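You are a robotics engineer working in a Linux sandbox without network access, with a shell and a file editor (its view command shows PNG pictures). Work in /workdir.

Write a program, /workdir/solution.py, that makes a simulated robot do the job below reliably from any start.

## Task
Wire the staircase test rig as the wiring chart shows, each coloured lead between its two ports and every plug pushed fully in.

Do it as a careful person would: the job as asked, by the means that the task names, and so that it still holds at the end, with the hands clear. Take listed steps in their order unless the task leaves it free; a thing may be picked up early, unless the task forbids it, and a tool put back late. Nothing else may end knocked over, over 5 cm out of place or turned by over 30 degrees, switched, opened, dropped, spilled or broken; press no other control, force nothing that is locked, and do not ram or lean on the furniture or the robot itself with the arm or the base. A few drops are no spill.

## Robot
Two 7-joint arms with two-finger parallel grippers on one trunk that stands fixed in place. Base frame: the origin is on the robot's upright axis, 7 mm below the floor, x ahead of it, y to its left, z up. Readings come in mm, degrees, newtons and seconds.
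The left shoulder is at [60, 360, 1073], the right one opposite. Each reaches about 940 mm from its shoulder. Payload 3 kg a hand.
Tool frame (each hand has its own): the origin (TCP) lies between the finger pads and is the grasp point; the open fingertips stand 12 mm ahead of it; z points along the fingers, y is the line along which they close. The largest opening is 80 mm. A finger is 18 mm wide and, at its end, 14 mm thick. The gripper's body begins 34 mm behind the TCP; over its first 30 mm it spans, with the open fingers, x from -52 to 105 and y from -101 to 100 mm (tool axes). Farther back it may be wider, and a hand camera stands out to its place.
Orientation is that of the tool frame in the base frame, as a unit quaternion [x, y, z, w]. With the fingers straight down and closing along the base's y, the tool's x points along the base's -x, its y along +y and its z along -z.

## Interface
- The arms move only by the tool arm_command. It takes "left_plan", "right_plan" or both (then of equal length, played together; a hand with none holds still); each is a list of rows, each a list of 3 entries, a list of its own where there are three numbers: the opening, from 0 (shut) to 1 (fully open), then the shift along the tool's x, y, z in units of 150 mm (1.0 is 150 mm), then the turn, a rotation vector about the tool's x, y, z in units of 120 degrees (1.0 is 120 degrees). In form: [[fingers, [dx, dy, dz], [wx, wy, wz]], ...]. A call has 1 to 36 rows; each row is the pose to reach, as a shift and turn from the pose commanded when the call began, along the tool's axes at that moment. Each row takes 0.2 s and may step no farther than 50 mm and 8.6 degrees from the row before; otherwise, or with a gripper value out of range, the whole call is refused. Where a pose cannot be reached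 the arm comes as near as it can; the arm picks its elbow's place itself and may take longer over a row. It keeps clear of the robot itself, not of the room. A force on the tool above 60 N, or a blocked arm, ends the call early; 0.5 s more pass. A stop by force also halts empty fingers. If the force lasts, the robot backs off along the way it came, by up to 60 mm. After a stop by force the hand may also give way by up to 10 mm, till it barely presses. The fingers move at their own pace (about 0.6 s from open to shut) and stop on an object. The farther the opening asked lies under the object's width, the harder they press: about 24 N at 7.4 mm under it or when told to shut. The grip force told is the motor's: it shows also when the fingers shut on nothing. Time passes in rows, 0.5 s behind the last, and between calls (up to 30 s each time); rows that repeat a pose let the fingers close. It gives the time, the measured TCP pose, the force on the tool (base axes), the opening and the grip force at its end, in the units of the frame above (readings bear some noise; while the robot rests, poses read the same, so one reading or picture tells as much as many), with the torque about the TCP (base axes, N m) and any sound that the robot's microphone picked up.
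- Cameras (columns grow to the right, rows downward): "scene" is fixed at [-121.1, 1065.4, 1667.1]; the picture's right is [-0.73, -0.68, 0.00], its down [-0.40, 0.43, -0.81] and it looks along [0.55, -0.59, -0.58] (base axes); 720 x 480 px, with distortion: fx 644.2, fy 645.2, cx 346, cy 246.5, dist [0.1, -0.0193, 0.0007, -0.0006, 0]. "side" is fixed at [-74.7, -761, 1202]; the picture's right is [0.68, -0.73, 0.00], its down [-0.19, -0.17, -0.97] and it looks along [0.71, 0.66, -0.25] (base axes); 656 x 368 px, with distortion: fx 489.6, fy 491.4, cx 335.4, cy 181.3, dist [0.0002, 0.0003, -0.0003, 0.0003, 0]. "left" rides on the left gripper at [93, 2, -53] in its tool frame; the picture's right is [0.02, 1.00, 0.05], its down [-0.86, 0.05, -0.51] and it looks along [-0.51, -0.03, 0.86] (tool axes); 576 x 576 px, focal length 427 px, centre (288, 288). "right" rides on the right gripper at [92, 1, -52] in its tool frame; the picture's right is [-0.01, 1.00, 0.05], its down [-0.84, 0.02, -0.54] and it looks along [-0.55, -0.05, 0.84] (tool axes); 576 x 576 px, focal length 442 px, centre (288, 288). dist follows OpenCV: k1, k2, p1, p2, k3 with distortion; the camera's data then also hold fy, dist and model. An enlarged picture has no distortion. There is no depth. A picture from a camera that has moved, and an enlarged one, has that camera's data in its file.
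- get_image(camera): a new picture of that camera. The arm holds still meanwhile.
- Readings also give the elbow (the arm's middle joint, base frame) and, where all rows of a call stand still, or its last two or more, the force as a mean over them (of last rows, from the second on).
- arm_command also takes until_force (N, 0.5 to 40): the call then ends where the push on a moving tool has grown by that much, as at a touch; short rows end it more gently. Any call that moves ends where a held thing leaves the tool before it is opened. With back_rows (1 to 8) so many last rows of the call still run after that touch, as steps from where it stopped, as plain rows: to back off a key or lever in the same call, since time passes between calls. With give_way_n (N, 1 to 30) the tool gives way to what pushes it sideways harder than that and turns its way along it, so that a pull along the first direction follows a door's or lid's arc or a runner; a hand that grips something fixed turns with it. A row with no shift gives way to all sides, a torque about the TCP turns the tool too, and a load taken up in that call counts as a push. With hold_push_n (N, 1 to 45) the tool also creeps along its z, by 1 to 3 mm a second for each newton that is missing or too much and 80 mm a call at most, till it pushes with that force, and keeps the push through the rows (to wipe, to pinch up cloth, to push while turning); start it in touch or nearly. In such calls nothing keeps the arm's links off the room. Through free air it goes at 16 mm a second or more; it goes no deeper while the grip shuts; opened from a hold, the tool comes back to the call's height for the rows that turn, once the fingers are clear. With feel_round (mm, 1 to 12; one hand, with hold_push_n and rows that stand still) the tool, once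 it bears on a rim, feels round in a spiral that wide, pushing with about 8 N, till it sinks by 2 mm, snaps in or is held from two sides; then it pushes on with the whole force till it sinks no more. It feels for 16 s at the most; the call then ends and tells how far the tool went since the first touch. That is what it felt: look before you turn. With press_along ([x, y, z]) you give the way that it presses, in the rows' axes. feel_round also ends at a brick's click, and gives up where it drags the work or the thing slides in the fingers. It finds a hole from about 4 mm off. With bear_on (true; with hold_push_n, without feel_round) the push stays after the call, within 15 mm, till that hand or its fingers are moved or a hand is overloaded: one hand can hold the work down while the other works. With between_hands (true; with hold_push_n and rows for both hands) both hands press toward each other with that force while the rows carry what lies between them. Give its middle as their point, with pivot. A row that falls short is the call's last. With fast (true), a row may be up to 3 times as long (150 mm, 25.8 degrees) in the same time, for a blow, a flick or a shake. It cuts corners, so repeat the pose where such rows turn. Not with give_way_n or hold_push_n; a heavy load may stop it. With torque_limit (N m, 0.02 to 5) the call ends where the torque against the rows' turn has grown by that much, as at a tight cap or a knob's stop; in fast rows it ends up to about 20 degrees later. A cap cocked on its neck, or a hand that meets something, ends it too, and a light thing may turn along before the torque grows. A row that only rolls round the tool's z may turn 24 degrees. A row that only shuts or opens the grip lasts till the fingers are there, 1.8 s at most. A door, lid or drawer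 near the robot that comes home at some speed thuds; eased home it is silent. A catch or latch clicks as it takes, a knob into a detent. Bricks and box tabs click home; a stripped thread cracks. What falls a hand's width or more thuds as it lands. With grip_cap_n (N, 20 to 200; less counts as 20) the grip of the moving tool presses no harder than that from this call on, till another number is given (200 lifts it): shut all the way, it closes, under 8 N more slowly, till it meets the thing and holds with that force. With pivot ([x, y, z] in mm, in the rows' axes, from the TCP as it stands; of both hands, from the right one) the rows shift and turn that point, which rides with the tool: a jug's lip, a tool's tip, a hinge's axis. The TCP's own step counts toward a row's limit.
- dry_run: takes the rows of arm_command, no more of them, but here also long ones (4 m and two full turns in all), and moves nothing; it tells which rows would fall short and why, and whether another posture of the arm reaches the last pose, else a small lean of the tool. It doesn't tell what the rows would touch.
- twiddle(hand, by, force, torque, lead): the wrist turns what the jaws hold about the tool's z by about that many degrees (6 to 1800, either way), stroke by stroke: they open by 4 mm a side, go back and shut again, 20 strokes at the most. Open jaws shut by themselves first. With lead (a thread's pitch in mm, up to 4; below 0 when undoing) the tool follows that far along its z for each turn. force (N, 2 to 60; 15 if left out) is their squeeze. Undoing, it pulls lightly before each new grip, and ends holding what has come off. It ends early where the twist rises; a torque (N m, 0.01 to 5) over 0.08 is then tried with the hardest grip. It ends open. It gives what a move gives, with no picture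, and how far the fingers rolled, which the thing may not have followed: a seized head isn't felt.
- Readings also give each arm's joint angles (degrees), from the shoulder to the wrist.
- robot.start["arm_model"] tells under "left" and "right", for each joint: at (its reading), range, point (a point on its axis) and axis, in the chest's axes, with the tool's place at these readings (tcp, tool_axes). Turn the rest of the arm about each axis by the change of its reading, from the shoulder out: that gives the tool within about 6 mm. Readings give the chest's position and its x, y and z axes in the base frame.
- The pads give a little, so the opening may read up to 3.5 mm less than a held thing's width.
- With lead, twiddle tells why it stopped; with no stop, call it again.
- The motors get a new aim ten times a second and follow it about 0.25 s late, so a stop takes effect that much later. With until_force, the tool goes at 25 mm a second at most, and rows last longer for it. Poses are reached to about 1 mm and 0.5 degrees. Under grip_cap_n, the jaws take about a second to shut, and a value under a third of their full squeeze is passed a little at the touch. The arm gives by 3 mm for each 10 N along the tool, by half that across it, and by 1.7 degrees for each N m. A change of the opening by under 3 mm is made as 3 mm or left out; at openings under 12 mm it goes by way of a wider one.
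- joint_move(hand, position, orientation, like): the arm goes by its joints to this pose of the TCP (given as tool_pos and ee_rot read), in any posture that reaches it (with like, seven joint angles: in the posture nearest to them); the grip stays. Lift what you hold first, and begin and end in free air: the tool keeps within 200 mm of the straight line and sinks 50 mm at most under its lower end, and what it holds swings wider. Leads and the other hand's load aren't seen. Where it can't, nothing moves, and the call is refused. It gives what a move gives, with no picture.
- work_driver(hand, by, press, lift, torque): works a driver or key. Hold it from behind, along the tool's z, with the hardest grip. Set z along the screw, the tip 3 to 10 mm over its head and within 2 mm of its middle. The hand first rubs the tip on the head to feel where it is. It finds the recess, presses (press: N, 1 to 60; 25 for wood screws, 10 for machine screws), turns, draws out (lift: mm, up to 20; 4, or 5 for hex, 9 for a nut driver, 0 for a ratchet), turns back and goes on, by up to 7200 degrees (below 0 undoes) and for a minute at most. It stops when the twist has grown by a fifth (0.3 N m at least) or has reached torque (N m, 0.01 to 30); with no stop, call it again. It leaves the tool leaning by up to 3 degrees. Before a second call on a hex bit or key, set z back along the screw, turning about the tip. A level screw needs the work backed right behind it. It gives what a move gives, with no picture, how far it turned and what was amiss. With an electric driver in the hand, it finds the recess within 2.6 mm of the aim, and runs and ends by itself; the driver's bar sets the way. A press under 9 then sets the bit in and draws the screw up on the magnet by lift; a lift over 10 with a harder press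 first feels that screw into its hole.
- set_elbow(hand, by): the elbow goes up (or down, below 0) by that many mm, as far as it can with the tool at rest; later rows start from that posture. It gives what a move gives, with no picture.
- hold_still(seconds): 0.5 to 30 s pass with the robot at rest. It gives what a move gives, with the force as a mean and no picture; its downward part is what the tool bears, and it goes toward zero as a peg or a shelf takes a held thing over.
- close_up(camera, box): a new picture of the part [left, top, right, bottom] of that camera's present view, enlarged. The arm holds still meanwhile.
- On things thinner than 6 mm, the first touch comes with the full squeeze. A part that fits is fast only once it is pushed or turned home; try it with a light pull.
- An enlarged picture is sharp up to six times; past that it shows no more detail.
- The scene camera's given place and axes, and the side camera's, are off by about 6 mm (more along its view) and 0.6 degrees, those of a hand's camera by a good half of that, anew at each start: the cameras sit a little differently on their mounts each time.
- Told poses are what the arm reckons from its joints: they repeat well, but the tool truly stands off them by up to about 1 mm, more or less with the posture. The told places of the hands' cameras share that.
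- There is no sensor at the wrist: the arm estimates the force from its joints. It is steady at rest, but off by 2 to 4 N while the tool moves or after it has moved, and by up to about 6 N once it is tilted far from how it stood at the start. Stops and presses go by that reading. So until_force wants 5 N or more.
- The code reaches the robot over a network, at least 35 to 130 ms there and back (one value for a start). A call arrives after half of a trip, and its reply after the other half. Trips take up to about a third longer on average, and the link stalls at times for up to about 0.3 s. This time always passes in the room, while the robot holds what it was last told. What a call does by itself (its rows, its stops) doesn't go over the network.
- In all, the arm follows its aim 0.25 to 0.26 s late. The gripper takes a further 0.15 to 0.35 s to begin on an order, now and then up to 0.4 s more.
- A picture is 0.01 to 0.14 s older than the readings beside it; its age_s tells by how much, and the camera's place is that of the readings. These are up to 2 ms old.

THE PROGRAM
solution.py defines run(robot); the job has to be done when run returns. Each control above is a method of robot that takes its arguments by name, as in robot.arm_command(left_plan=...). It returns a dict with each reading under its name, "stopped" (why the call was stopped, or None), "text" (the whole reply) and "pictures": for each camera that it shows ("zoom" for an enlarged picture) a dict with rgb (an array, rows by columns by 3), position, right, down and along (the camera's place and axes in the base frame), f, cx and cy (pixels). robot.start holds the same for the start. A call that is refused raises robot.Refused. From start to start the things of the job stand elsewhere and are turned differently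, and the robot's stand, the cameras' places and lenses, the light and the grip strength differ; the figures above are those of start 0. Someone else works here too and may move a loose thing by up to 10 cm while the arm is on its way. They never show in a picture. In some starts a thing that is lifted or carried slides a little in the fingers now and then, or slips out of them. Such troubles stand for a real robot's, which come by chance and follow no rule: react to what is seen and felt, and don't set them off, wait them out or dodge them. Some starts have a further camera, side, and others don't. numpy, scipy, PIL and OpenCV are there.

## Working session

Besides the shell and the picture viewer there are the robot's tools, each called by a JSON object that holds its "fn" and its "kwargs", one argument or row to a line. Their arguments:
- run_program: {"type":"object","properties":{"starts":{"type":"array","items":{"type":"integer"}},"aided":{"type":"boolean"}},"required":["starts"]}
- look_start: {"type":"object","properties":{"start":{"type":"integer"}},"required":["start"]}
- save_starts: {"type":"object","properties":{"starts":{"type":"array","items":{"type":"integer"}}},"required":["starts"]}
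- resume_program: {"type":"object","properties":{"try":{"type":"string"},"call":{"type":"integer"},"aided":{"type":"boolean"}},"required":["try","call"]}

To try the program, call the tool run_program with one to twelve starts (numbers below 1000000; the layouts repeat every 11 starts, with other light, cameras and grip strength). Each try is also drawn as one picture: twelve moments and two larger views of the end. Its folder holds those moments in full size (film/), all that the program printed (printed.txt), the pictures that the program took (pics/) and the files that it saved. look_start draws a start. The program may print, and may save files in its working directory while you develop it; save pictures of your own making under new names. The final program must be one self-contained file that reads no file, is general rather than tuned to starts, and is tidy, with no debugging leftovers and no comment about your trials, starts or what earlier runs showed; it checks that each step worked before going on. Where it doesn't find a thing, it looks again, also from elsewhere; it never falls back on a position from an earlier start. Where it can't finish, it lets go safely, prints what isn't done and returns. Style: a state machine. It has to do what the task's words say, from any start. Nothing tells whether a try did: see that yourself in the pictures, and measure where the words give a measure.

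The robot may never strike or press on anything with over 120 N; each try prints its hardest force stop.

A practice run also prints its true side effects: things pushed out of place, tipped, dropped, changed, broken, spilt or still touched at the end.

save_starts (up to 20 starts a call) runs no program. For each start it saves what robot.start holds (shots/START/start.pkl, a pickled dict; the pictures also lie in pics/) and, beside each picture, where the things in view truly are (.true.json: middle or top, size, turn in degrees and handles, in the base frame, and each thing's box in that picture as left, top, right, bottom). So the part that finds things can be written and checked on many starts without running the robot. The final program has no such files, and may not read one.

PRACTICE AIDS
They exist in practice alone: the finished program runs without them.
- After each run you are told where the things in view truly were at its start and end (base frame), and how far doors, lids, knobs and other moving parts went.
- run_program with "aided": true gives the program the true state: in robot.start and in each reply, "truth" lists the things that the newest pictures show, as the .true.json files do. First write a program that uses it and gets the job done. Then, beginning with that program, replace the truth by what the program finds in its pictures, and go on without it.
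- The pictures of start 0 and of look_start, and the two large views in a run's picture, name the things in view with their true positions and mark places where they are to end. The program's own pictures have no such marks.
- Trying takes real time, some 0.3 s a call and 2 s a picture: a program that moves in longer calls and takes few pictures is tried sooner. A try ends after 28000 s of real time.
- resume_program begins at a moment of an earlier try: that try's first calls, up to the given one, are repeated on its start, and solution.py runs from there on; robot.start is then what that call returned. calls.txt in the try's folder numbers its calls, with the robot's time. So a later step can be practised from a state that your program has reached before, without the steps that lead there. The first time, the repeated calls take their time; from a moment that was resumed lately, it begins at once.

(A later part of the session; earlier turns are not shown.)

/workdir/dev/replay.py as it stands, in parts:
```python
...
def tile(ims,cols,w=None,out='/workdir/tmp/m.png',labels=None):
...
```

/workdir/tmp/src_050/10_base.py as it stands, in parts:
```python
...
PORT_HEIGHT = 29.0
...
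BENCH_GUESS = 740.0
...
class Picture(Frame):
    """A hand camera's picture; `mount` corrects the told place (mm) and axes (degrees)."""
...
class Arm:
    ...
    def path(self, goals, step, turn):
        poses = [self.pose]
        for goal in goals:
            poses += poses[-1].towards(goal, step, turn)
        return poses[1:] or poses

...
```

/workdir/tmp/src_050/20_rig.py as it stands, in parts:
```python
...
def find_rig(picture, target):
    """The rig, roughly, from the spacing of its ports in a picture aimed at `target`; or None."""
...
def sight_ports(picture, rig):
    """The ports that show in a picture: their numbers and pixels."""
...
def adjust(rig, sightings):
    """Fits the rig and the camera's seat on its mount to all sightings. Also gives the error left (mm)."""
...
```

```bash
cd /workdir; md5sum solution.py; cat src/30_see.py; ls runs/050_start64005/pics | head -80 | tr '\n' ' '; sed -n 1,5p runs/050_start64005/calls.txt
```

```text
0ebdaec12a10f2ad668b97c8213f6a74  solution.py
def relative_to_bench(picture, likely_bench):
    """The picture's colours as multiples of the bench top's colour around each pixel."""
    rgb = cv2.GaussianBlur(picture.rgb.astype(np.float32), (0, 0), 0.7) + 2.0
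    small = cv2.resize(rgb, None, fx=0.25, fy=0.25, interpolation=cv2.INTER_AREA)
    typical = np.median(rgb[likely_bench] if likely_bench.any() else rgb.reshape(-1, 3), axis=0)
    bench = np.broadcast_to(typical, small.shape)
    for _ in range(3):
        change = np.log(small / bench)
        alike = ((np.ptp(change, axis=2) < 0.1) & (np.abs(change.mean(axis=2)) < 0.25)).astype(np.float32)
        weight = cv2.GaussianBlur(alike, (0, 0), 8)[..., None]
        bench = (cv2.GaussianBlur(small * alike[..., None], (0, 0), 8) + 1e-3 * typical) / (weight + 1e-3)
    return rgb / cv2.resize(bench, rgb.shape[1::-1])


def label_colours(ratio):
    """For each pixel the lead colour that it shows, or FREE. Red and brown are told apart by whole patches."""
    r, g, b = np.moveaxis(ratio, -1, 0)
    hue, redness = np.clip((g - b) / np.maximum(r - b, 0.05), -0.1, 1.5), np.log(r / g)
    labels = np.full(r.shape, FREE, np.uint8)
    labels[((b - r) / b > 0.62) | (((b - r) / b > 0.42) & (b > 0.95))] = BLUE
    labels[(hue > 0.62) & ((r - b) / r > 0.42) & (r > 0.6)] = YELLOW
    reddish = (hue <= 0.62) & (redness > 0.186) & ((r - b) / r > 0.17) & (g < 0.9)
    pure = reddish & ~grown(labels != FREE, 2)
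    cover, patch_redness, patch_hue = (cv2.GaussianBlur((pure * value).astype(np.float32), (0, 0), 4)
                                       for value in (1, redness, hue))
    on_red_lead = patch_redness - 0.57 * patch_hue > (0.23 + 0.37 * cover) * cover
    labels[reddish & on_red_lead & (redness * cover > 0.55 * patch_redness)] = RED
    labels[~grown(labels != FREE, 2) & reddish & ~on_red_lead] = BROWN
    labels[~grown(labels != FREE, 2) & (np.maximum(r, g) < np.where(b > 1.15 * r, 0.64, 0.56))] = BLACK
    return labels


def middle_of(plug):
    return plug.to_base([-BODY / 2, 0, 0])


def boot_of(plug):
    return plug.to_base([-BODY - BOOT, 0, 0])


def plug_solids(scale, roll):
    """Points on a plug's rounded body, rolled about its axis, and on its boot."""
    ball = np.array([heading(yaw, pitch) for yaw in range(0, 360, 18) for pitch in range(-90, 91, 18)])
    core = HALF_BODY - BODY_ROUNDING
    corners = box((BODY_ROUNDING - BODY, -BODY_ROUNDING), (-core, core), (-core, core))
    body = (corners[:, None] + BODY_ROUNDING * ball).reshape(-1, 3)
    ring = np.array([heading(90, pitch) for pitch in range(0, 360, 15)])
    boot = np.vstack([ring * BOOT_RADII[0] - [BODY, 0, 0], ring * BOOT_RADII[1] - [BODY + BOOT, 0, 0]])
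    return Rotation.from_euler("x", roll, degrees=True).apply(body) * scale, boot * scale


def plug_outline(picture, plug, solids):
    """Pixels along a plug's outline, a millimetre apart, and the outward step of a millimetre at each."""
    per_mm = picture.f / picture.to_local(plug.origin)[2]
    hulls = [cv2.convexHull(picture.project(plug.to_base(solid)).astype(np.float32))[:, 0] for solid in solids]
    cord = picture.project(plug.to_base([solids[1][:, 0].min(), 0, 0]))
    pixels, normals = [], []
    for hull, other in zip(hulls, hulls[::-1]):
        edges = np.roll(hull, -1, axis=0) - hull
        lengths = np.linalg.norm(edges, axis=1) + 1e-9
        starts = np.r_[0, np.cumsum(lengths)]
        along = np.arange(0, starts[-1], per_mm)
        edge = np.searchsorted(starts, along, "right") - 1
        direction = edges[edge] / lengths[edge, None]
        points = hull[edge] + direction * (along - starts[edge])[:, None]
        keep = np.array([cv2.pointPolygonTest(other, tuple(point), True) < -0.5 * per_mm for point in points.tolist()])
        keep &= np.linalg.norm(points - cord, axis=1) > 0.9 * BOOT_RADII[1] * per_mm
        pixels.append(points[keep])
        normals.append(direction[keep][:, ::-1] * [per_mm, -per_mm])
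    return np.vstack(pixels), np.vstack(normals)


def fit_plug(picture, likeness, hidden, plug, scale, turn_axis, stages, trust=0.0):
    """Shifts and turns a plug in the plane across `turn_axis` till `likeness` falls most across its outline.

    Each stage gives the reach of the shifts along and across the plug and their step, then the reach
    and the step of the turns, then the rolls to try. `trust` is the price of each millimetre or degree.
    Also gives the share of the visible outline that is borne out, and that outline's length.
    """
    def values(image, pixels):
        return cv2.remap(image, pixels.astype(np.float32), None, cv2.INTER_LINEAR)

    def span(reach, step):
        return np.arange(-reach, reach + step / 2, step)

    visible = (~hidden).astype(np.float32)
    share = length = 0.0
    for along, across, step, turn_reach, turn_step, rolls in stages:
        middle = middle_of(plug)
        per_mm = picture.f / picture.to_local(middle)[2]
        band = max(1.0, step)
        soft = cv2.GaussianBlur(likeness.astype(np.float32), (0, 0), 0.6 * band * per_mm)
        directions = [plug.axes[:, 0], np.cross(turn_axis, plug.axes[:, 0])]
        shifts = box(span(along, step), span(across, step)) @ directions
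        moves = (picture.project(middle + shifts) - picture.project(middle))[:, None]
        shapes, options = [plug_solids(scale, roll) for roll in rolls], []
        for solids, angle in itertools.product(shapes, span(turn_reach, turn_step)):
            axes = Rotation.from_rotvec(angle * turn_axis, degrees=True).as_matrix() @ plug.axes
            turned = Frame(middle + axes[:, 0] * BODY / 2, axes)
            pixels, normals = plug_outline(picture, turned, solids)
            seen = values(visible, pixels + moves)
            inside, outside = (values(soft, pixels + moves + way * normals) for way in (-band, band))
            support, flaws = (seen * (inside - outside)).sum(axis=1), (seen * (1 - inside) ** 2).sum(axis=1)
            price = trust * (np.linalg.norm(shifts, axis=1) + abs(angle))
            score = (support - flaws) / (seen.sum(axis=1) + 10.0) - price
            k = score.argmax()
            options.append((score[k], support[k], seen[k].sum(), Frame(turned.origin + shifts[k], axes)))
        _, support, length, plug = max(options, key=lambda option: option[0])
        share = support / max(length, 1.0)
    return plug, share, length


# Which way each lead's colour differs from the bench's, in log red/green, green/blue and brightness.
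LEAD_TINTS = np.array([[0.8, 0.6, 0], [-0.1, -0.2, -0.97], [0.1, 1.0, 0], [1.0, -0.05, 0], [-0.65, -0.76, 0]])


def likeness_to(picture, colour, plug):
    """From 0 to 1: how much each pixel looks like the plug of that colour that is about there."""
    r, g, b = np.moveaxis(np.log(cv2.GaussianBlur(picture.rgb.astype(np.float32), (0, 0), 0.7) + 6.0), -1, 0)
    looks = np.dstack([r - g, g - b, np.max([r, g, b], axis=0) * (colour == BLACK)])
    on_plug = picture.covering(plug.to_base(box((-45, 5), (-7, 7), (-7, 7))))
    if not on_plug.any():
        raise Trouble("the plug is out of the picture")
    looks -= np.median(looks[picture.covering(plug.to_base(box((-90, 0), (-40, 40), (-40, 10))))], axis=0)
    along = looks @ LEAD_TINTS[colour]
    strength = along - 0.8 * np.linalg.norm(looks - along[..., None] * LEAD_TINTS[colour], axis=2)
    level = np.percentile(strength[on_plug], 88)
    return np.clip((strength / max(level, 0.25) - 0.2) / 0.5, 0, 1)


def moving_likeness(colour, first, plug_then, picture, plug):
    """The likeness to a held plug, without what stayed behind when it was moved since the first picture."""
    pixels = np.moveaxis(np.indices(picture.rgb.shape[:2])[::-1], 0, -1)
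    places_then = picture.on_plane(pixels, plug.origin, plug.axes[:, 1]) + plug_then.origin - plug.origin
    before = first.resample(likeness_to(first, colour, plug_then).astype(np.float32), places_then)
    return np.minimum(likeness_to(picture, colour, plug), cv2.dilate(before, disc_kernel(2)))


def fit_lying_plug(picture, mask, hidden, place, scale):
    """Fits a plug that lies at about that place, whichever way it points."""
    start = Frame.pointing(place + [BODY / 2, 0, 0], 0.0)
    rough, _, _ = fit_plug(picture, mask, hidden, start, scale, UP, [(14, 14, 2.0, 175, 10, [0])])
    turned_round = Frame.pointing(rough.to_base([-BODY, 0, 0]), rough.bearing + 180)
    fits = [fit_plug(picture, mask, hidden, plug, scale, UP, [(4, 3, 0.5, 10, 2, [0, 45])])
            for plug in (rough, turned_round)]
    return fits[np.argmax([share * np.sqrt(length) for _, share, length in fits])]


def find_lying_plugs(picture, labels, colour, rig):
    """What looks like plugs of one colour lying on the bench, the clearest first."""
    mask = labels == colour
    hidden = (labels == UNSEEN) | grown((labels < FREE) & (labels != BLACK) & ~mask, 1)
    level = (rig.bench + HALF_BODY * rig.scale) * UP
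    rows, cols = np.nonzero(mask)
    places = picture.on_plane(np.column_stack([cols, rows]), level)
    thickness = distance_to(~mask)[rows, cols] * picture.to_local(places)[:, 2] / picture.f
    isolation = 1 - cv2.blur(mask.astype(np.float32), (71, 71))[rows, cols]
    promise = np.where(thickness > 0.7 * HALF_BODY, np.minimum(thickness, HALF_BODY) * isolation, 0)
    found = []
    for _ in range(8):
        if promise.max(initial=0) <= 0:
            break
        place = places[promise.argmax()]
        promise[np.linalg.norm(places - place, axis=1) < 8] = 0
        plug, share, length = fit_lying_plug(picture, mask, hidden, place, rig.scale)
        is_whole = np.all(np.abs(picture.project([plug.origin, boot_of(plug)]) - picture.centre) < picture.centre)
        is_new = all(apart(middle_of(plug), middle_of(other)) > 10 for other, _ in found)
        if share > 0.5 and length > 50 and is_whole and is_new:
            found.append((plug, share))
            local = plug.to_local(places)
            promise[(np.abs(local[:, 0] + BODY / 2) < BODY / 2 + 6) & (np.abs(local[:, 1]) < HALF_BODY + 2)] = 0
    return [plug for plug, _ in sorted(found, key=lambda item: -item[1])]


class BenchMap:
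    """What lies where on the bench, and how high it stands, in cells of 1 mm along the rig's axes."""

    CORNER = np.array([-260.0, -820.0])
    SHAPE = (600, 1640)
    FOOTPRINT = np.vstack([box(np.arange(-BODY, 0, 0.5), np.arange(-6, 6.1, 0.5), [0]),
                           box(np.arange(-BODY - BOOT, PIN, 0.5), np.arange(-1.5, 1.6, 0.5), [0])])

    def __init__(self, rig, chart_row):
        self.rig, self.chart_row = rig, chart_row
        self.cells = np.full(self.SHAPE, UNSEEN, np.uint8)
        self.plugs = {colour: [] for colour in range(len(COLOURS))}
        self.x, self.y = np.indices(self.SHAPE) + self.CORNER[:, None, None]
        self.grid = self.x[..., None] * rig.inward + self.y[..., None] * rig.leftward + rig.spot(0, 0, CORD_RADIUS)
        self.tops, self.room = self.heights([]), self.room_for(None)

    def index(self, points):
        at = np.rint(self.rig.to_local(points)[..., :2] - self.CORNER).astype(int)
        at = np.minimum(np.maximum(at, 0), np.array(self.SHAPE) - 1)
        return at[..., 0], at[..., 1]

    def heights(self, taken_ports):
        """The height of what stands on each cell or within 6 mm of it; leads don't count."""
        rig, x, y = self.rig, np.abs(self.x - self.rig.depth / 2), np.abs(self.y)
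        tops = np.full(self.SHAPE, -100.0, np.float32)
        tops[(self.cells == BLOCKED) & (self.x > -100) & (rig.distance(self.grid) > 30)] = 400.0
        left, right = self.chart_row
        on_chart = Frame.pointing((left + right) / 2, yaw_of(left - right) - 90).to_local(self.grid)
        half_width = apart(left, right) / 2 + CHART_SIDE
        tops[(on_chart[..., 0] > -CHART_FRONT) & (np.abs(on_chart[..., 1]) < half_width)] = 400.0
        tops[(x < 14) & (y < rig.half_length + 24)] = BRACKET_HEIGHT
        tops[(x < rig.depth / 2) & (y < rig.half_length)] = RIG_HEIGHT * rig.scale
        tops[(x < rig.depth / 2 - 8) & (y < rig.half_length - 18)] = ROCKER_HEIGHT * rig.scale
        for port in taken_ports:
            beside = np.abs(self.y - PORT_Y[port] * rig.scale)
            tops[(beside < HALF_BODY) & (self.x <= 0) & (self.x > -BODY - BOOT)] = PORT_HEIGHT + HALF_BODY
        return cv2.dilate(tops, disc_kernel(6))

    def room_for(self, colour, leads_only=False):
        """How far each cell lies from all but that lead; specks don't count."""
        taken = self.cells < FREE if leads_only else self.cells != FREE
        if colour is not None:
            taken &= ~grown(self.cells == colour, 3)
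        _, patches, sizes, _ = cv2.connectedComponentsWithStats(taken.astype(np.uint8))
        return distance_to(taken & (sizes[patches, cv2.CC_STAT_AREA] > 8))

    def clears(self, points):
        return bool(np.all(points[..., 2] - self.rig.bench > self.tops[self.index(points)] + 4.0))

    def block_beyond_edge(self):
        """The bench's front edge runs along the rig; it is where the rows of cells cease to be mostly free."""
        front = self.cells[self.x[:, 0] < -140]
        beyond = np.flatnonzero((front == FREE).sum(axis=1) < 0.4 * (front != UNSEEN).sum(axis=1))
        self.cells[:beyond.max(initial=-1) + 1] = BLOCKED

    def update(self, picture, fingers, taken_ports):
        """Enters what the picture shows."""
        rig = self.rig
        around_plug = box((-BODY - BOOT - 3, 0), (-10, 10), (-10, 10))
        hidden = picture.covering(rig.solid(4.0), *fingers,
                                  *(rig.seat(port).to_base(around_plug) for port in taken_ports))
        ratio = relative_to_bench(picture, ~hidden & picture.covering(
            np.array([rig.spot(x, y) for x, y in box((-180, 200), (-560, 560))])))
        labels = label_colours(ratio)
        change = np.log(ratio)
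        strange = (np.ptp(change, axis=2) > 0.16) | (change.mean(axis=2) > 0.2) | (change.mean(axis=2) < -0.42)
        labels[(labels == FREE) & strange] = BLOCKED
        labels[hidden] = UNSEEN

        pixels = np.clip(picture.project(self.grid), -1e4, 1e4).astype(np.float32)
        offset = self.grid - picture.origin
        pixels[np.hypot(offset[..., 0], offset[..., 1]) > -2.2 * offset[..., 2]] = -1e4
        pixels[[0, -1]] = pixels[:, [0, -1]] = -1e4
        cells = cv2.remap(labels, pixels, None, cv2.INTER_NEAREST, borderValue=UNSEEN)
        seen = cells != UNSEEN
        bulky = (distance_to(distance_to(cells == FREE) > 22) < 25) & (cells != FREE) & seen
        _, patches, sizes, _ = cv2.connectedComponentsWithStats(bulky.astype(np.uint8))
        bulky &= sizes[patches, cv2.CC_STAT_AREA] > 900

        rows, cols = np.nonzero(labels < FREE)
        at = self.index(picture.on_plane(np.column_stack([cols, rows]), rig.spot(0, 0, CORD_RADIUS)))
        no_lead = bulky[at] | ~seen[at]
        labels[rows[no_lead], cols[no_lead]] = BLOCKED
        shown = {colour: find_lying_plugs(picture, labels, colour, rig) for colour in self.plugs}

        # A plug is entered with its true outline, not with the wider one that a slanted view gives it.
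        for colour, plugs in shown.items():
            for plug in plugs:
                own = picture.covering(plug.to_base(box((-BODY, 1), (-8, 8), (-7, 7))))
                labels[own & ((labels == colour) | (labels == BLACK))] = FREE
        cells = cv2.remap(labels, pixels, None, cv2.INTER_NEAREST, borderValue=UNSEEN)
        cells[cells == BLOCKED] = FREE
        cells[bulky] = BLOCKED
        self.cells[seen] = cells[seen]
        self.block_beyond_edge()
        well_seen = distance_to(~seen) > 12
        for colour, plugs in shown.items():
            plugs = [plug for plug in plugs if len(self.trace(colour, plug, 60.0)) > 3
                     or any(apart(plug.origin, known.origin) < 15 for known in self.plugs[colour])]
            earlier = [plug for plug in self.plugs[colour]
                       if not well_seen[self.index(plug.to_base(box((-BODY - BOOT, 0), [0], [0])))].all()
                       and all(np.linalg.norm(plug.origin - new.origin) > 10 for new in plugs)]
            self.plugs[colour] = (plugs + earlier)[:2]
            for plug in plugs:
                at = self.index(plug.to_base(self.FOOTPRINT * rig.scale))
                self.cells[at] = np.where(self.cells[at] < FREE, self.cells[at], colour)
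        self.tops, self.room = self.heights(taken_ports), self.room_for(None)

    def trace(self, colour, plug, longest):
        """Points along the cord, 4 mm apart, from a plug's boot on for as far as the cord shows."""
        own = cv2.GaussianBlur((self.cells == colour).astype(np.float32), (0, 0), 1.3)
        covered = grown((self.cells < FREE) & (self.cells != colour), 2) | (self.cells > FREE)
        worth = np.maximum(np.minimum(own, 0.8) - 0.3, np.where(covered, -0.05, -0.6))
        turns = np.array([0, -5, 5, -12, 12, -22, 22.0])
        paths = plug.to_base([[[-(BODY + BOOT) * self.rig.scale, 0, 0]]])
        yaws, scores = np.array([yaw_of(-plug.axes[:, 0])]), np.zeros(1)
        best, best_score = paths[0], 0.0
        for _ in range(int(longest / 4)):
            parent = np.repeat(np.arange(len(paths)), len(turns))
            turn = np.tile(turns, len(paths))
            yaws = yaws[parent] + turn
            ends = paths[parent, -1] + 4.0 * np.column_stack(
                [np.cos(np.radians(yaws)), np.sin(np.radians(yaws)), np.zeros(len(yaws))])
            gain = worth[self.index(ends)]
            visited = np.linalg.norm(paths[parent] - ends[:, None], axis=2).min(axis=1) < 3.0
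            scores = scores[parent] + np.where(visited, np.minimum(gain, 0), gain) - (turn / 40) ** 2
            order = np.argsort(-scores)
            _, first = np.unique(np.rint(np.c_[ends[order, :2], yaws[order] / 8]), axis=0, return_index=True)
            keep = order[np.sort(first)[:50]]
            paths = np.concatenate([paths[parent[keep]], ends[keep, None]], axis=1)
            yaws, scores = yaws[keep], scores[keep]
            if scores[0] > best_score:
                best, best_score = paths[0], scores[0]
        return best

    def lead_line(self, colour, plug, longest):
        """Points along a plug, and on along its cord."""
        return np.vstack([plug.to_base(box(range(0, -40, -4), [0], [0])), self.trace(colour, plug, longest)])

    def is_entangled(self, colour, plug):
        """Whether a plug, or the cord behind it, touches another lead."""
        line = self.lead_line(colour, plug, 80.0)
        return self.room_for(colour, leads_only=True)[self.index(line)].min() < 8

    def lies_under(self, colour, others):
        """Whether one of the other leads crosses above this one: near its loose plugs, and farther along."""
        gap = ~grown(self.cells == colour, 1) & grown(np.isin(self.cells, others), 1)
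        near = far = 0
        for plug in self.plugs[colour]:
            line = self.lead_line(colour, plug, CORD_LENGTH / 2)
            covered = gap[self.index(np.linspace(line[:-1], line[1:], 4, endpoint=False))].sum(axis=0)
            near, far = near + covered[:22].sum(), far + covered[22:].sum()
        return near > 1, far > 1


000_left.json 000_left.png 000_right.json 000_right.png 000_scene.json 000_scene.png 000_side.json 000_side.png 003_left.json 003_left.png 006_left.json 006_left.png 008_left.json 008_left.png 010_left.json 010_left.png 013_left.json 013_left.png 015_left.json 015_left.png 017_left.json 017_left.png 021_right.json 021_right.png 023_right.json 023_right.png 026_right.json 026_right.png 028_right.json 028_right.png 030_right.json 030_right.png 033_right.json 033_right.png 035_right.json 035_right.png 037_right.json 037_right.png 040_right.json 040_right.png 042_right.json 042_right.png 045_right.json 045_right.png 049_left.json 049_left.png 051_left.json 051_left.png 054_left.json 054_left.png 056_left.json 056_left.png 059_left.json 059_left.png 074_left.json 074_left.png 078_left.json 078_left.png 080_left.json 080_left.png 083_left.json 083_left.png 088_right.json 088_right.png 092_left.json 092_left.png 095_left.json 095_left.png 113_left.json 113_left.png 116_left.json 116_left.png 118_left.json 118_left.png 120_left.json 120_left.png 124_right.json 124_right.png 142_right.json 142_right.png 1 2.2 s arm_command
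2 4.3 s arm_command
3 4.4 s get_image
4 5.4 s arm_command
5 5.5 s get_image
```

View /workdir/runs/050_start64005/film.png

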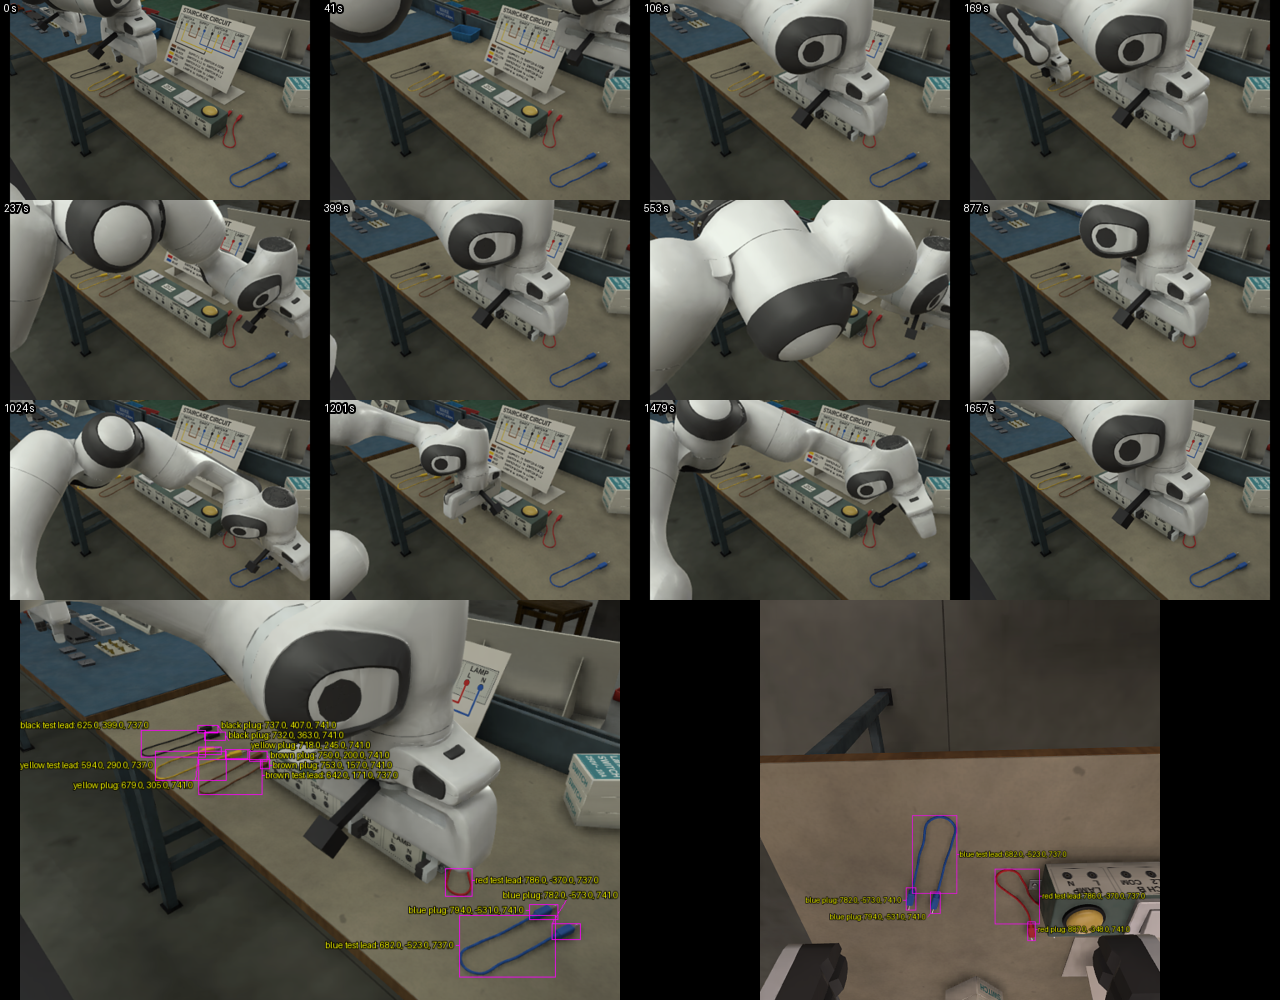

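```bash
cd /workdir && cat src/20_rig.py; cat dev/data.py; cat runs/050_start64005/pics/003_left.json; sed -n 1,130p runs/050_start64005/calls.txt | awk '{printf "%s:%s:%s ",$1,$2,substr($4,1,3)}'
```

```text
class Rig(Frame):
    """The test rig's port face."""

    def __init__(self, origin, yaw, scale):
        super().__init__(origin, Frame.pointing(origin, yaw).axes)
        self.yaw, self.scale = yaw, scale
        self.inward, self.leftward = self.axes[:, 0], self.axes[:, 1]
        self.ports = self.origin + np.outer(PORT_Y * scale, self.leftward)
        self.bench = self.origin[2] - PORT_HEIGHT * scale
        self.depth, self.half_length = RIG_DEPTH * scale, RIG_HALF_LENGTH * scale

    def spot(self, x, y, height=0.0):
        """A point by its place in the rig's frame and its height over the bench."""
        return self.to_base([x, y, self.bench + height - self.origin[2]])

    def solid(self, margin):
        ends = (-self.half_length - margin, self.half_length + margin)
        case = box((-margin, self.depth + margin), ends, (0, RIG_HEIGHT * self.scale + margin))
        controls = box((20, self.depth - 20), (-self.half_length + 30, self.half_length - 40), [ROCKER_HEIGHT])
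        return np.array([self.spot(*corner) for corner in np.vstack([case, controls])])

    def distance(self, points):
        """How far points lie outside the rig's outline, seen from above; below 0 inside."""
        local = self.to_local(points)
        x, y = np.abs(local[..., 0] - self.depth / 2) - self.depth / 2, np.abs(local[..., 1]) - self.half_length
        return np.hypot(np.maximum(x, 0), np.maximum(y, 0)) + np.minimum(np.maximum(x, y), 0)

    def faces(self, points):
        """Whether points lie before the ports, where the cords of seated plugs hang."""
        local = self.to_local(points)
        return (local[..., 0] < 0) & (np.abs(local[..., 1]) < self.half_length + 20)

    def seat(self, port):
        """The frame of a plug that is fully in that port."""
        return Frame(self.ports[port], self.axes)


def peak_offset(before, at, after):
    return 0.5 * (before - after) / min(before - 2 * at + after, -1e-9)


def find_discs(picture, rig, middle, half_size, per_mm, least, upper_part=False):
    """Pixels of the dark port discs that show on a patch of the rig's face, the best first."""
    across, down = (np.arange(-half, half, 1 / per_mm) for half in half_size)
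    grid = middle + across[None, :, None] * rig.leftward - down[:, None, None] * UP
    grey = picture.grey()
    face = picture.resample(grey, grid, float(np.median(grey)))
    reach = int(1.4 * DISC_RADIUS * per_mm)
    radius = np.hypot(*np.mgrid[-reach:reach + 1, -reach:reach + 1]) / (per_mm * rig.scale)
    pattern = (radius > DISC_RADIUS) + 0.7 * ((radius > RING_RADII[0]) & (radius < RING_RADII[1]))
    pattern = cv2.GaussianBlur(pattern.astype(np.float32), (0, 0), 0.4 * per_mm)
    if upper_part:
        pattern = pattern[:reach + int(1.5 * per_mm)]
    match = cv2.matchTemplate(face, pattern, cv2.TM_CCOEFF_NORMED)
    depth = cv2.matchTemplate(face, pattern, cv2.TM_CCOEFF) / (pattern.var() * pattern.size)
    match[depth < 10] = 0
    peaks = (match == ndimage.maximum_filter(match, 2 * reach)) & (match > least)
    found = []
    for row, col in sorted(np.argwhere(peaks[1:-1, 1:-1]) + 1, key=lambda at: -match[tuple(at)])[:40]:
        y = across[col + reach] + peak_offset(*match[row, col - 1:col + 2]) / per_mm
        z = down[row + reach] + peak_offset(*match[row - 1:row + 2, col]) / per_mm
        found.append(picture.project(middle + y * rig.leftward - z * UP))
    return np.reshape(found, (-1, 2))


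def find_rig(picture, target):
    """The rig, roughly, from the spacing of its ports in a picture aimed at `target`; or None."""
    facing = Rig(target, yaw_of(target - picture.origin), 1.0)
    spots = picture.on_plane(find_discs(picture, facing, target, (330, 130), 1.5, 0.6), target)
    best, best_score = None, 6.0
    for a, b in itertools.permutations(spots, 2):
        length, yaw = np.linalg.norm(a - b), yaw_of(a - b) - 90.0
        if length < 180 or abs(wrap(yaw)) > 50:
            continue
        for i, j in itertools.combinations(range(len(PORT_Y)), 2):
            scale = length / (PORT_Y[i] - PORT_Y[j])
            if 0.8 < scale < 1.25:
                ports = a + np.outer(PORT_Y - PORT_Y[i], (a - b) * scale / length)
                miss = np.linalg.norm(ports[:, None] - spots, axis=2).min(axis=1)
                score = np.clip(1 - (miss / 4.0) ** 2, 0, 1).sum()
                if score > best_score:
                    best, best_score = Rig((ports[0] + ports[-1]) / 2, wrap(yaw), scale), score
    return best


def sight_ports(picture, rig):
    """The ports that show in a picture: their numbers and pixels."""
    pixels = find_discs(picture, rig, rig.origin, (240, 40), 3.0, 0.8)
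    if not len(pixels):
        return np.zeros(0, int), pixels
    offsets = picture.on_plane(pixels, rig.origin, rig.inward)[:, None] - rig.ports
    numbers = np.linalg.norm(offsets, axis=2).argmin(axis=1)
    offsets = offsets[np.arange(len(pixels)), numbers]
    rim = picture.f * 1.5 * DISC_RADIUS / picture.to_local(rig.ports[numbers])[:, 2:]
    good = np.linalg.norm(offsets - np.median(offsets, axis=0), axis=1) < 9
    good &= np.all((pixels > rim) & (pixels < picture.rgb.shape[0] - rim), axis=1)
    return numbers[good], pixels[good]


def adjust(rig, sightings):
    """Fits the rig and the camera's seat on its mount to all sightings. Also gives the error left (mm)."""
    def errors(values):
        ports = Rig(values[:3], *values[3:5]).ports
        parts = []
        for data, numbers, pixels in sightings:
            picture = Picture(data, values[5:])
            mm_per_pixel = picture.to_local(ports[numbers])[:, 2:] / picture.f
            parts.append(((picture.project(ports[numbers]) - pixels) * mm_per_pixel).ravel())
        return np.concatenate(parts)

    def weighted(values):
        return np.r_[errors(values) / 0.5, (values[4] - 1) / 0.03, values[5:8] / 4.0, values[8:] / 0.4]

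    fit = optimize.least_squares(weighted, np.r_[rig.origin, rig.yaw, rig.scale, np.zeros(6)],
                                 loss="soft_l1", f_scale=2.0, x_scale="jac").x
    return Rig(fit[:3], *fit[3:5]), fit[5:], float(np.sqrt(np.mean(errors(fit) ** 2)))


import pickle,glob,json,sys,os
sys.path.insert(0,'/workdir')
exec(''.join(open(f).read() for f in sorted(glob.glob('/workdir/src/*.py'))))
def survey(run,name,hand=None):
    o=pickle.load(open(f'{run}/out.pkl','rb')); hand=hand or ('right' if name.startswith('right') else 'left')
    d=dict(o[name],rgb=cv2.imread(f'{run}/{name}.png')[...,::-1].copy())
    return Picture(d,o[hand]['mount']),Rig(*o[hand]['rig']),o
PAL=np.array([[30,80,150],[0,0,0],[0,220,240],[0,0,255],[255,80,0],[225,225,225],[150,110,150],[110,110,110]],np.uint8)
def draw_map(m,traces=True):
    im=PAL[m.cells].copy()
    P=lambda X: np.column_stack(m.index(np.atleast_2d(X))[::-1]).astype(np.int32)
    for c,pl in m.plugs.items():
        for p in pl:
            a,b=P(p.to_base([[-15,0,0],[25,0,0]])); cv2.arrowedLine(im,tuple(a.tolist()),tuple(b.tolist()),(0,160,0),1)
            if traces:
                for q in P(m.trace(c,p,160)): im[q[1],q[0]]=(0,255,0)
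    return im
class FakeArm:
    def __init__(s,state,h):
        s.pose=Frame(state[h+'_tool_pos'],Rotation.from_quat(state[h+'_ee_rot']).as_matrix()); s.opening=state[h+'_opening']
    fingers=Arm.fingers

def draw_job(im,m,j):
    P=lambda X: np.column_stack(m.index(np.atleast_2d(X))[::-1]).astype(np.int32)
    cv2.polylines(im,[cv2.convexHull(P(j.pose.to_base(HAND)))],True,(200,0,200),1)
    for s in (1,-1): cv2.polylines(im,[cv2.convexHull(P(j.pose.to_base(box((-9,9),(s*j.opening/2,s*(j.opening/2+14)),[12]))))],True,(200,0,200),1)
    if j.route: cv2.arrowedLine(im,tuple(P(j.pose.origin)[0].tolist()),tuple(P(j.route[-1].origin)[0].tolist()),(200,0,200),1)
{"position": [399.8, 19.2, 998.9], "right": [0.054, 0.997, -0.0556], "down": [0.561, 0.0157, 0.8277], "along": [0.826, -0.0759, -0.5585], "f": 389.4, "cx": 288.0, "cy": 288.0, "age_s": 0.03}1:2.2:arm 2:4.3:arm 3:4.4:get 4:5.4:arm 5:5.5:get 6:7.3:arm 7:7.4:get 8:9.9:arm 9:10.0:get 10:12.2:arm 11:12.3:get 12:14.1:arm 13:14.2:get 14:15.6:arm 15:15.7:get 16:19.5:arm 17:22.0:arm 18:22.1:get 19:24.4:arm 20:24.4:get 21:26.8:arm 22:26.9:get 23:29.3:arm 24:29.3:get 25:31.5:arm 26:31.6:get 27:32.9:arm 28:32.9:get 29:35.6:arm 30:35.7:get 31:37.4:arm 32:37.5:get 33:40.9:arm 34:40.9:get 35:44.6:arm 36:44.6:get 37:48.1:arm 38:48.2:get 39:51.1:arm 40:53.3:arm 41:53.4:get 42:56.9:arm 43:57.0:get 44:61.0:arm 45:61.1:get 46:64.6:arm 47:64.7:get 48:70.9:arm 49:71.0:get 50:74.0:arm 51:74.1:dry 52:80.8:arm 53:82.2:arm 54:86.1:arm 55:87.8:arm 56:91.3:arm 57:96.3:arm 58:106.0:arm 59:109.6:arm 60:109.6:get 61:114.7:arm 62:116.7:arm 63:116.8:get 64:120.4:arm 65:120.5:get 66:126.6:arm 67:126.7:get 68:132.8:arm 69:138.0:joi 70:142.8:arm 71:142.8:get 72:150.6:arm 73:154.0:arm 74:154.0:get 75:159.1:arm 76:159.2:get 77:161.8:arm 78:161.9:dry 79:168.6:arm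 80:170.6:arm 81:171.4:arm 82:172.6:arm 83:176.7:arm 84:178.1:arm 85:179.2:arm 86:183.3:arm 87:184.4:arm 88:185.8:arm 89:189.2:arm 90:195.4:arm 91:195.5:get 92:199.5:arm 93:199.6:get 94:203.2:arm 95:203.2:get 96:207.3:arm 97:207.4:get 98:211.8:arm 99:215.1:arm 100:215.2:get 101:218.0:arm 102:218.1:dry 103:223.1:arm 104:225.0:arm 105:225.8:arm 106:227.0:arm 107:228.1:arm 108:230.6:arm 109:231.5:arm 110:233.1:arm 111:236.5:arm 112:241.5:arm 113:254.4:arm 114:257.5:arm 115:257.6:get 116:260.5:arm 117:260.6:get 118:263.8:arm 119:263.9:get 120:266.0:arm 121:266.0:dry 122:271.0:arm 123:272.8:arm 124:273.6:arm 125:274.7:arm 126:275.9:arm 127:278.3:arm 128:279.5:arm 129:281.0:arm 130:284.5:arm 
```

```bash
cd /workdir && cat > dev/calib.py <<'E'
exec(open('/workdir/dev/replay.py').read())
def saved(run,hand):
    out=[]
    for f in sorted(glob.glob(f'/workdir/runs/{run}/pics/*_{hand}.png'),key=lambda f:int(os.path.basename(f).split('_')[0]))[1:]:
        d=json.load(open(f[:-3]+'json')); d={k:(np.array(v) if isinstance(v,list) else v) for k,v in d.items()}; d['file']=f; out.append(d)
    return out
def load(d): return dict(d,rgb=cv2.imread(d['file'])[...,::-1].copy())
def calib(run,verbose=False):
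    L,R=saved(run,'left'),saved(run,'right')
    target=np.array([740,-20,BENCH_GUESS+PORT_HEIGHT]); rig=find_rig(Picture(load(L[0]),np.zeros(6)),target)
    if rig is None: return None
    if verbose: print('rough',rig.origin,rig.yaw,rig.scale)
    out={}
    for h,pics in (('left',L[1:7]),('right',R[:6])):
        mount=np.zeros(6); S=[]
        for d in pics:
            p=Picture(load(d),mount); S.append((p.data,*sight_ports(p,rig))); rig,mount,err=adjust(rig,S)
            if verbose: print(h,S[-1][1],rig.origin,round(rig.yaw,2),round(rig.scale,3),mount,round(err,2),'bench',round(rig.bench,1))
        out[h]=(rig,mount,err,S)
    return out
E
python3 - <<'E'
exec(open('/workdir/dev/calib.py').read())
o=calib('050_start64005',True)
L,R=saved('050_start64005','left'),saved('050_start64005','right')
tile([cv2.imread(d['file']) for d in L[:12]+R[:12]],6,300,labels=[os.path.basename(d['file']) for d in L[:12]+R[:12]])
E
```

```text
rough [ 709.1  -115.86  769.  ] -0.9498548898702666 1.0150660041919468
left [3 0 8 9 5 4 1 2 6 7] [ 704.69 -116.12  771.66] -0.91 1.0 [-0.    0.   -0.   -0.   -0.01 -0.01] 0.05 bench 742.7
left [1 0 2 3 4 5 6 7 9 8] [ 714.83 -114.69  764.26] -0.59 1.034 [ 2.96 -0.23  0.02  0.05  0.12 -0.19] 0.07 bench 734.3
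left [4 0 2 3 1] [ 714.34 -114.9   763.96] -0.56 1.037 [ 2.47 -0.59 -1.42  0.08  0.17 -0.21] 0.07 bench 733.9
left [4 2 6 3 1 5 0] [ 714.1  -114.73  764.17] -0.57 1.039 [ 2.76 -0.84 -2.13  0.04  0.14 -0.21] 0.11 bench 734.1
left [2 4 5] [ 714.33 -114.58  764.45] -0.46 1.035 [ 2.17 -0.85 -1.11 -0.01  0.24 -0.27] 0.15 bench 734.4
left [1 2 3] [ 714.32 -114.57  764.43] -0.46 1.035 [ 2.23 -0.81 -0.93  0.    0.23 -0.28] 0.15 bench 734.4
right [4 3 5 0 7 1 6 2 8 9] [ 694.5  -119.66  772.07] -1.2 1.0 [ 0.    0.    0.   -0.01  0.05  0.07] 0.05 bench 743.1
right [4 2 1] [ 683.31 -113.44  782.63] -1.2 0.962 [ 5.97 -0.11 -1.43 -0.5   0.4   0.03] 0.3 bench 754.7
right [] [ 683.31 -113.44  782.63] -1.2 0.962 [ 5.97 -0.11 -1.43 -0.5   0.4   0.03] 0.3 bench 754.7
right [8 6] [ 672.12 -115.79  799.62] 0.36 1.03 [ -2.98   3.15 -42.96  -1.29   1.37  -0.92] 0.73 bench 769.8
right [6 3 7 4 5] [ 669.22 -115.38  799.39] 1.71 1.025 [-10.18  -3.61 -42.42  -2.21   2.64  -1.69] 0.51 bench 769.7
right [6 5 9 8 7] [ 670.67 -115.95  805.63] 0.84 1.033 [ -7.41   1.11 -46.91  -2.33   2.02  -1.26] 0.73 bench 775.7
```

View /workdir/tmp/m.png

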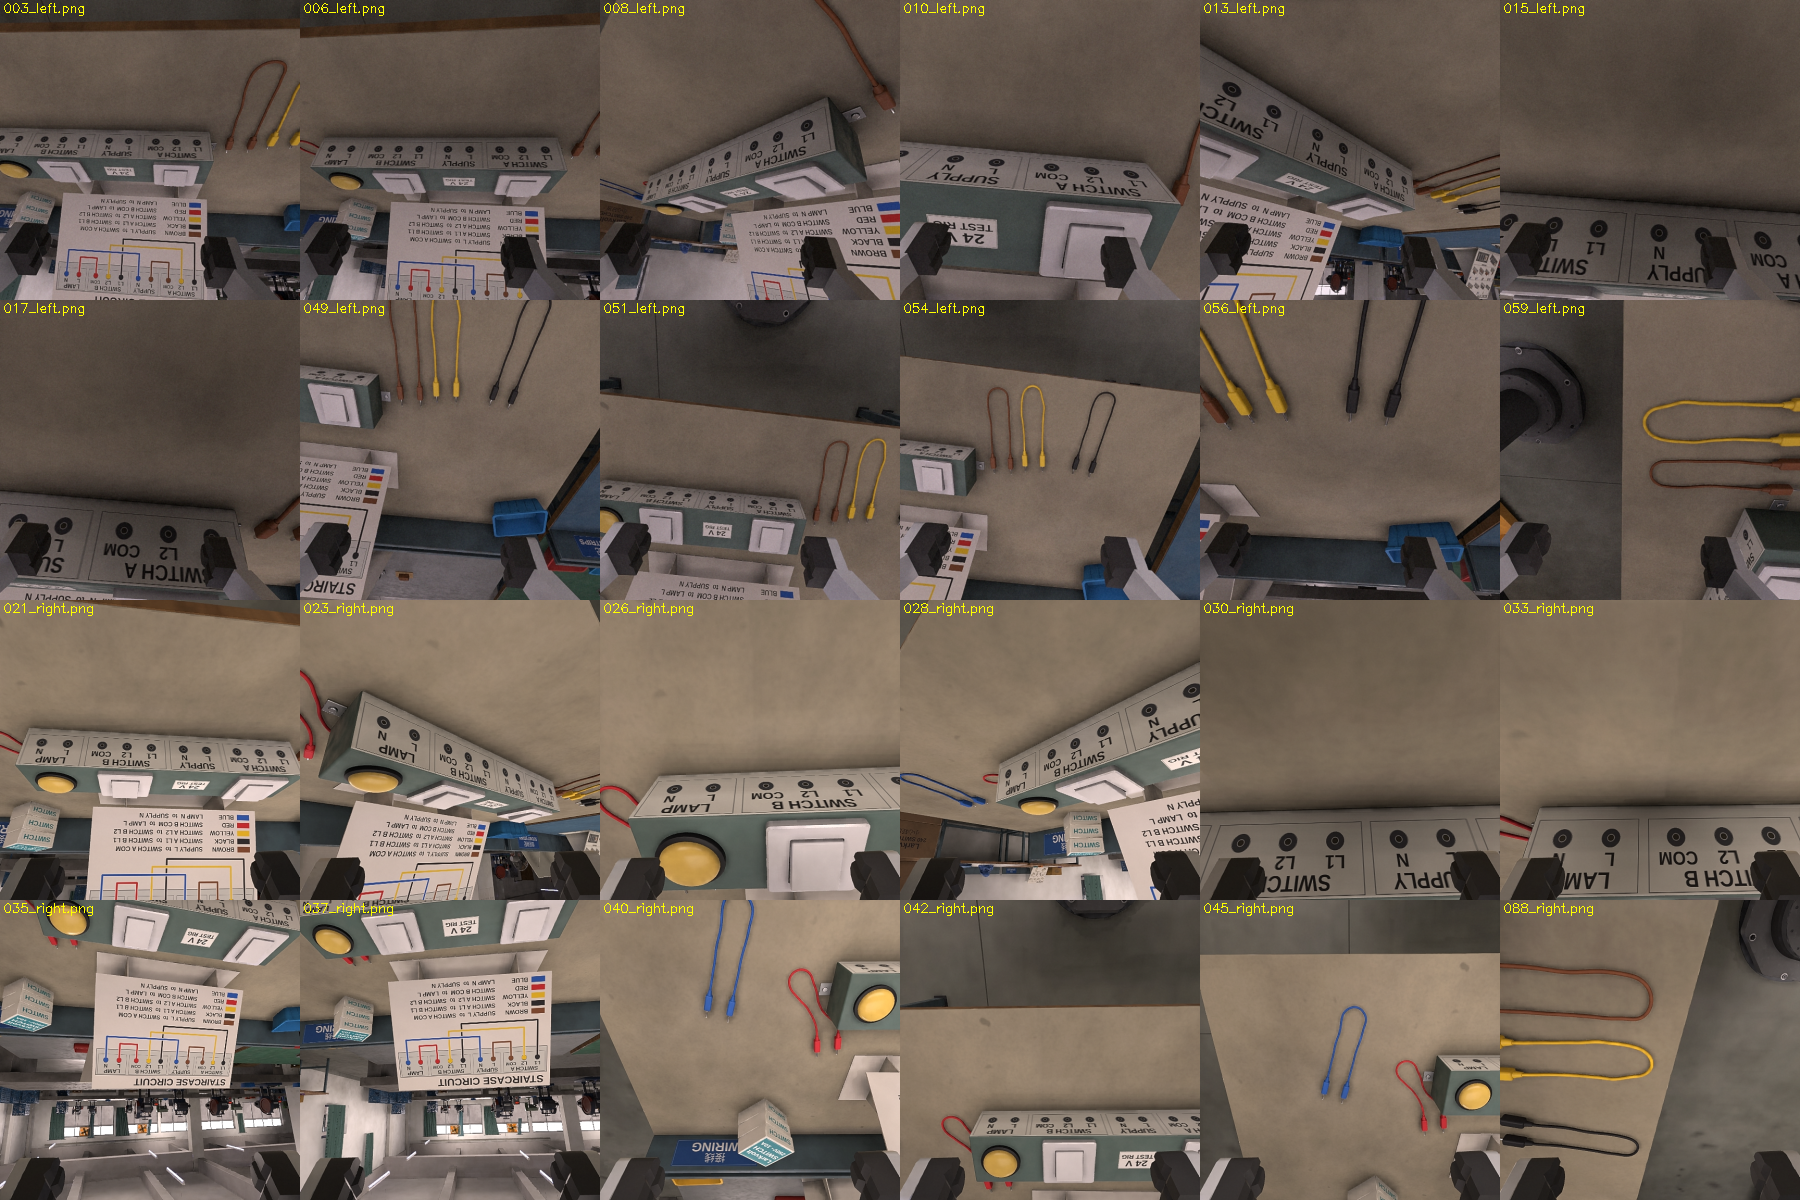

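```bash
cd /workdir && nproc && cat > tmp/t34.py <<'E'
exec(open('/workdir/dev/calib.py').read())
import multiprocessing as mp
def one(run):
    try: o=calib(run)
    except Exception as e: return run,None
    if not o: return run,None
    return run,{h:(o[h][0].origin,o[h][0].yaw,o[h][0].scale,o[h][1],o[h][2],[len(s[1]) for s in o[h][3]]) for h in o}
runs=sorted(r for r in os.listdir('/workdir/runs') if r[:3] in('012','013','024','029','036','037','038','050'))
print(len(runs))
with mp.Pool(2) as P: O=P.map(one,runs,1)
pickle.dump(O,open('/workdir/tmp/calib_old.pkl','wb'))
print([r for r,o in O if not o])
O=[(r,o) for r,o in O if o]
def st(n,v): v=np.array(v); print(n,np.percentile(v,[0,5,50,95,99,100],axis=0).T.round(3).tolist())
G=[(r,o) for r,o in O if '64005' not in r]
st('scale',[o['left'][2] for r,o in G]); st('err',[o[h][4] for r,o in G for h in o]); st('mount',[o[h][3] for r,o in G for h in o])
st('n',[o[h][5] for r,o in G for h in o]); st('diff',[o['left'][0]-o['right'][0] for r,o in G]); st('dn',[np.linalg.norm(o['left'][0]-o['right'][0]) for r,o in G]); st('ds',[o['left'][2]-o['right'][2] for r,o in G])
E
time python3 tmp/t34.py
```

```text
2
92
['013_start38', '024_start60']
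scale [0.971, 0.973, 1.009, 1.034, 1.035, 1.037]
err [0.069, 0.085, 0.152, 0.301, 0.474, 0.499]
mount [[-8.424, -3.635, -0.1, 3.578, 4.656, 7.237], [-4.354, -2.982, 0.924, 4.589, 5.783, 5.875], [-8.146, -6.26, 0.602, 7.13, 11.109, 13.446], [-0.673, -0.426, -0.025, 0.353, 0.464, 0.486], [-0.754, -0.358, 0.012, 0.411, 0.503, 0.612], [-0.788, -0.429, -0.027, 0.388, 0.548, 0.82]]
n [[9.0, 9.0, 10.0, 10.0, 10.0, 10.0], [0.0, 7.85, 10.0, 10.0, 10.0, 10.0], [5.0, 5.0, 5.0, 6.0, 6.0, 6.0], [6.0, 6.0, 7.0, 7.0, 7.0, 7.0], [2.0, 2.0, 3.0, 5.0, 6.0, 6.0], [2.0, 2.0, 3.0, 5.0, 5.0, 5.0]]
diff [[-2.584, -1.636, 0.052, 1.177, 1.466, 1.525], [-3.914, -1.877, -0.278, 1.309, 1.71, 1.865], [-1.828, -1.436, -0.165, 1.617, 2.591, 2.896]]
dn [0.433, 0.604, 1.48, 3.112, 3.883, 3.917]
ds [-0.009, -0.004, 0.0, 0.005, 0.006, 0.006]
real	0m47.736s
user	1m10.178s
sys	0m7.338s
```

```bash
cd /workdir && python3 - <<'E'
exec(open('/workdir/dev/calib.py').read())
O=[(r,o) for r,o in pickle.load(open('/workdir/tmp/calib_old.pkl','rb')) if o]
for r,o in O:
    for h in o:
        if o[h][4]>0.3 or o[h][5][1]<8 or np.abs(o[h][3][:3]).max()>9: print(r,h,round(o[h][2],3),o[h][3],round(o[h][4],2),o[h][5])
for r in ('013_start38','024_start60'): print(r,len(os.listdir(f'runs/{r}/pics')),sorted(os.listdir(f'runs/{r}/pics'))[8:30:2])
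E
```

```text
012_start30 right 0.971 [-3.62  1.38 -4.   -0.05 -0.2  -0.19] 0.09 [10, 6, 5, 7, 2, 2]
013_start34 right 1.01 [-3.48  2.66 -2.27 -0.43 -0.15  0.12] 0.35 [10, 9, 5, 7, 3, 3]
013_start36 left 0.996 [ 1.08  2.82 11.78 -0.15  0.41 -0.42] 0.22 [9, 10, 5, 6, 4, 4]
013_start41 left 0.971 [-0.46  0.19 -2.08  0.39  0.13  0.2 ] 0.19 [10, 7, 5, 6, 3, 3]
024_start55 left 1.015 [-1.55  2.18 13.45 -0.21  0.02 -0.2 ] 0.12 [10, 0, 5, 7, 3, 4]
024_start56 right 1.003 [-3.55  5.06  0.53 -0.07  0.32 -0.36] 0.5 [10, 10, 5, 6, 3, 3]
024_start57 right 1.019 [ 4.34 -0.08  3.04 -0.1  -0.44 -0.18] 0.49 [10, 8, 5, 7, 4, 4]
024_start62 left 1.034 [-2.34  2.11  1.75 -0.    0.28 -0.06] 0.1 [9, 7, 5, 6, 4, 3]
029_start71 right 1.02 [-0.87  0.75  9.55 -0.02  0.17 -0.1 ] 0.14 [10, 8, 5, 7, 3, 3]
029_start80 left 0.995 [ 0.64 -1.4   1.72 -0.09  0.03  0.25] 0.34 [10, 10, 6, 7, 4, 3]
036_start85 right 0.97 [-0.12  4.91 -3.13  0.1  -0.31  0.3 ] 0.21 [10, 7, 5, 7, 3, 3]
036_start86 left 1.001 [ 0.31 -2.51 10.91 -0.48  0.13  0.17] 0.17 [10, 10, 5, 7, 5, 3]
036_start94 right 0.974 [-3.56  3.47  9.08 -0.32 -0.18 -0.32] 0.1 [10, 10, 5, 7, 5, 4]
037_start106 left 1.033 [-1.83  4.16  4.34  0.09  0.48  0.11] 0.26 [10, 6, 5, 7, 4, 3]
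037_start106 right 1.033 [ 5.14 -2.31  3.04 -0.58 -0.53 -0.1 ] 0.32 [10, 6, 5, 7, 3, 2]
037_start111 left 1.013 [-3.18  1.75  2.44 -0.1   0.61 -0.79] 0.42 [10, 10, 5, 6, 3, 4]
037_start113 left 0.992 [ 4.24 -0.29  4.87  0.05  0.28 -0.16] 0.33 [10, 10, 5, 7, 3, 2]
038_start13210 left 1.002 [-0.81  0.99  1.94 -0.04 -0.11  0.38] 0.47 [9, 10, 5, 6, 3, 3]
038_start9907 left 1.037 [-3.04  3.4   6.26  0.49  0.45 -0.47] 0.26 [10, 0, 5, 7, 5, 5]
050_start241117 right 0.968 [ 1.25 -4.35 -0.92 -0.07 -0.21  0.22] 0.12 [10, 6, 5, 7, 3, 3]
050_start42003 right 1.018 [-2.27 -1.91 -0.87 -0.67  0.48 -0.34] 0.41 [10, 10, 6, 7, 4, 3]
050_start64005 right 1.033 [ -7.41   1.11 -46.91  -2.33   2.02  -1.26] 0.73 [10, 3, 0, 2, 5, 5]
013_start38 230 ['003_left.json', '007_right.json', '009_right.json', '011_right.json', '014_right.json', '016_right.json', '018_right.json', '021_right.json', '025_left.json', '027_left.json', '029_left.json']
024_start60 190 ['003_left.json', '007_right.json', '009_right.json', '012_right.json', '014_right.json', '017_right.json', '019_right.json', '021_right.json', '027_left.json', '029_left.json', '032_left.json']
```

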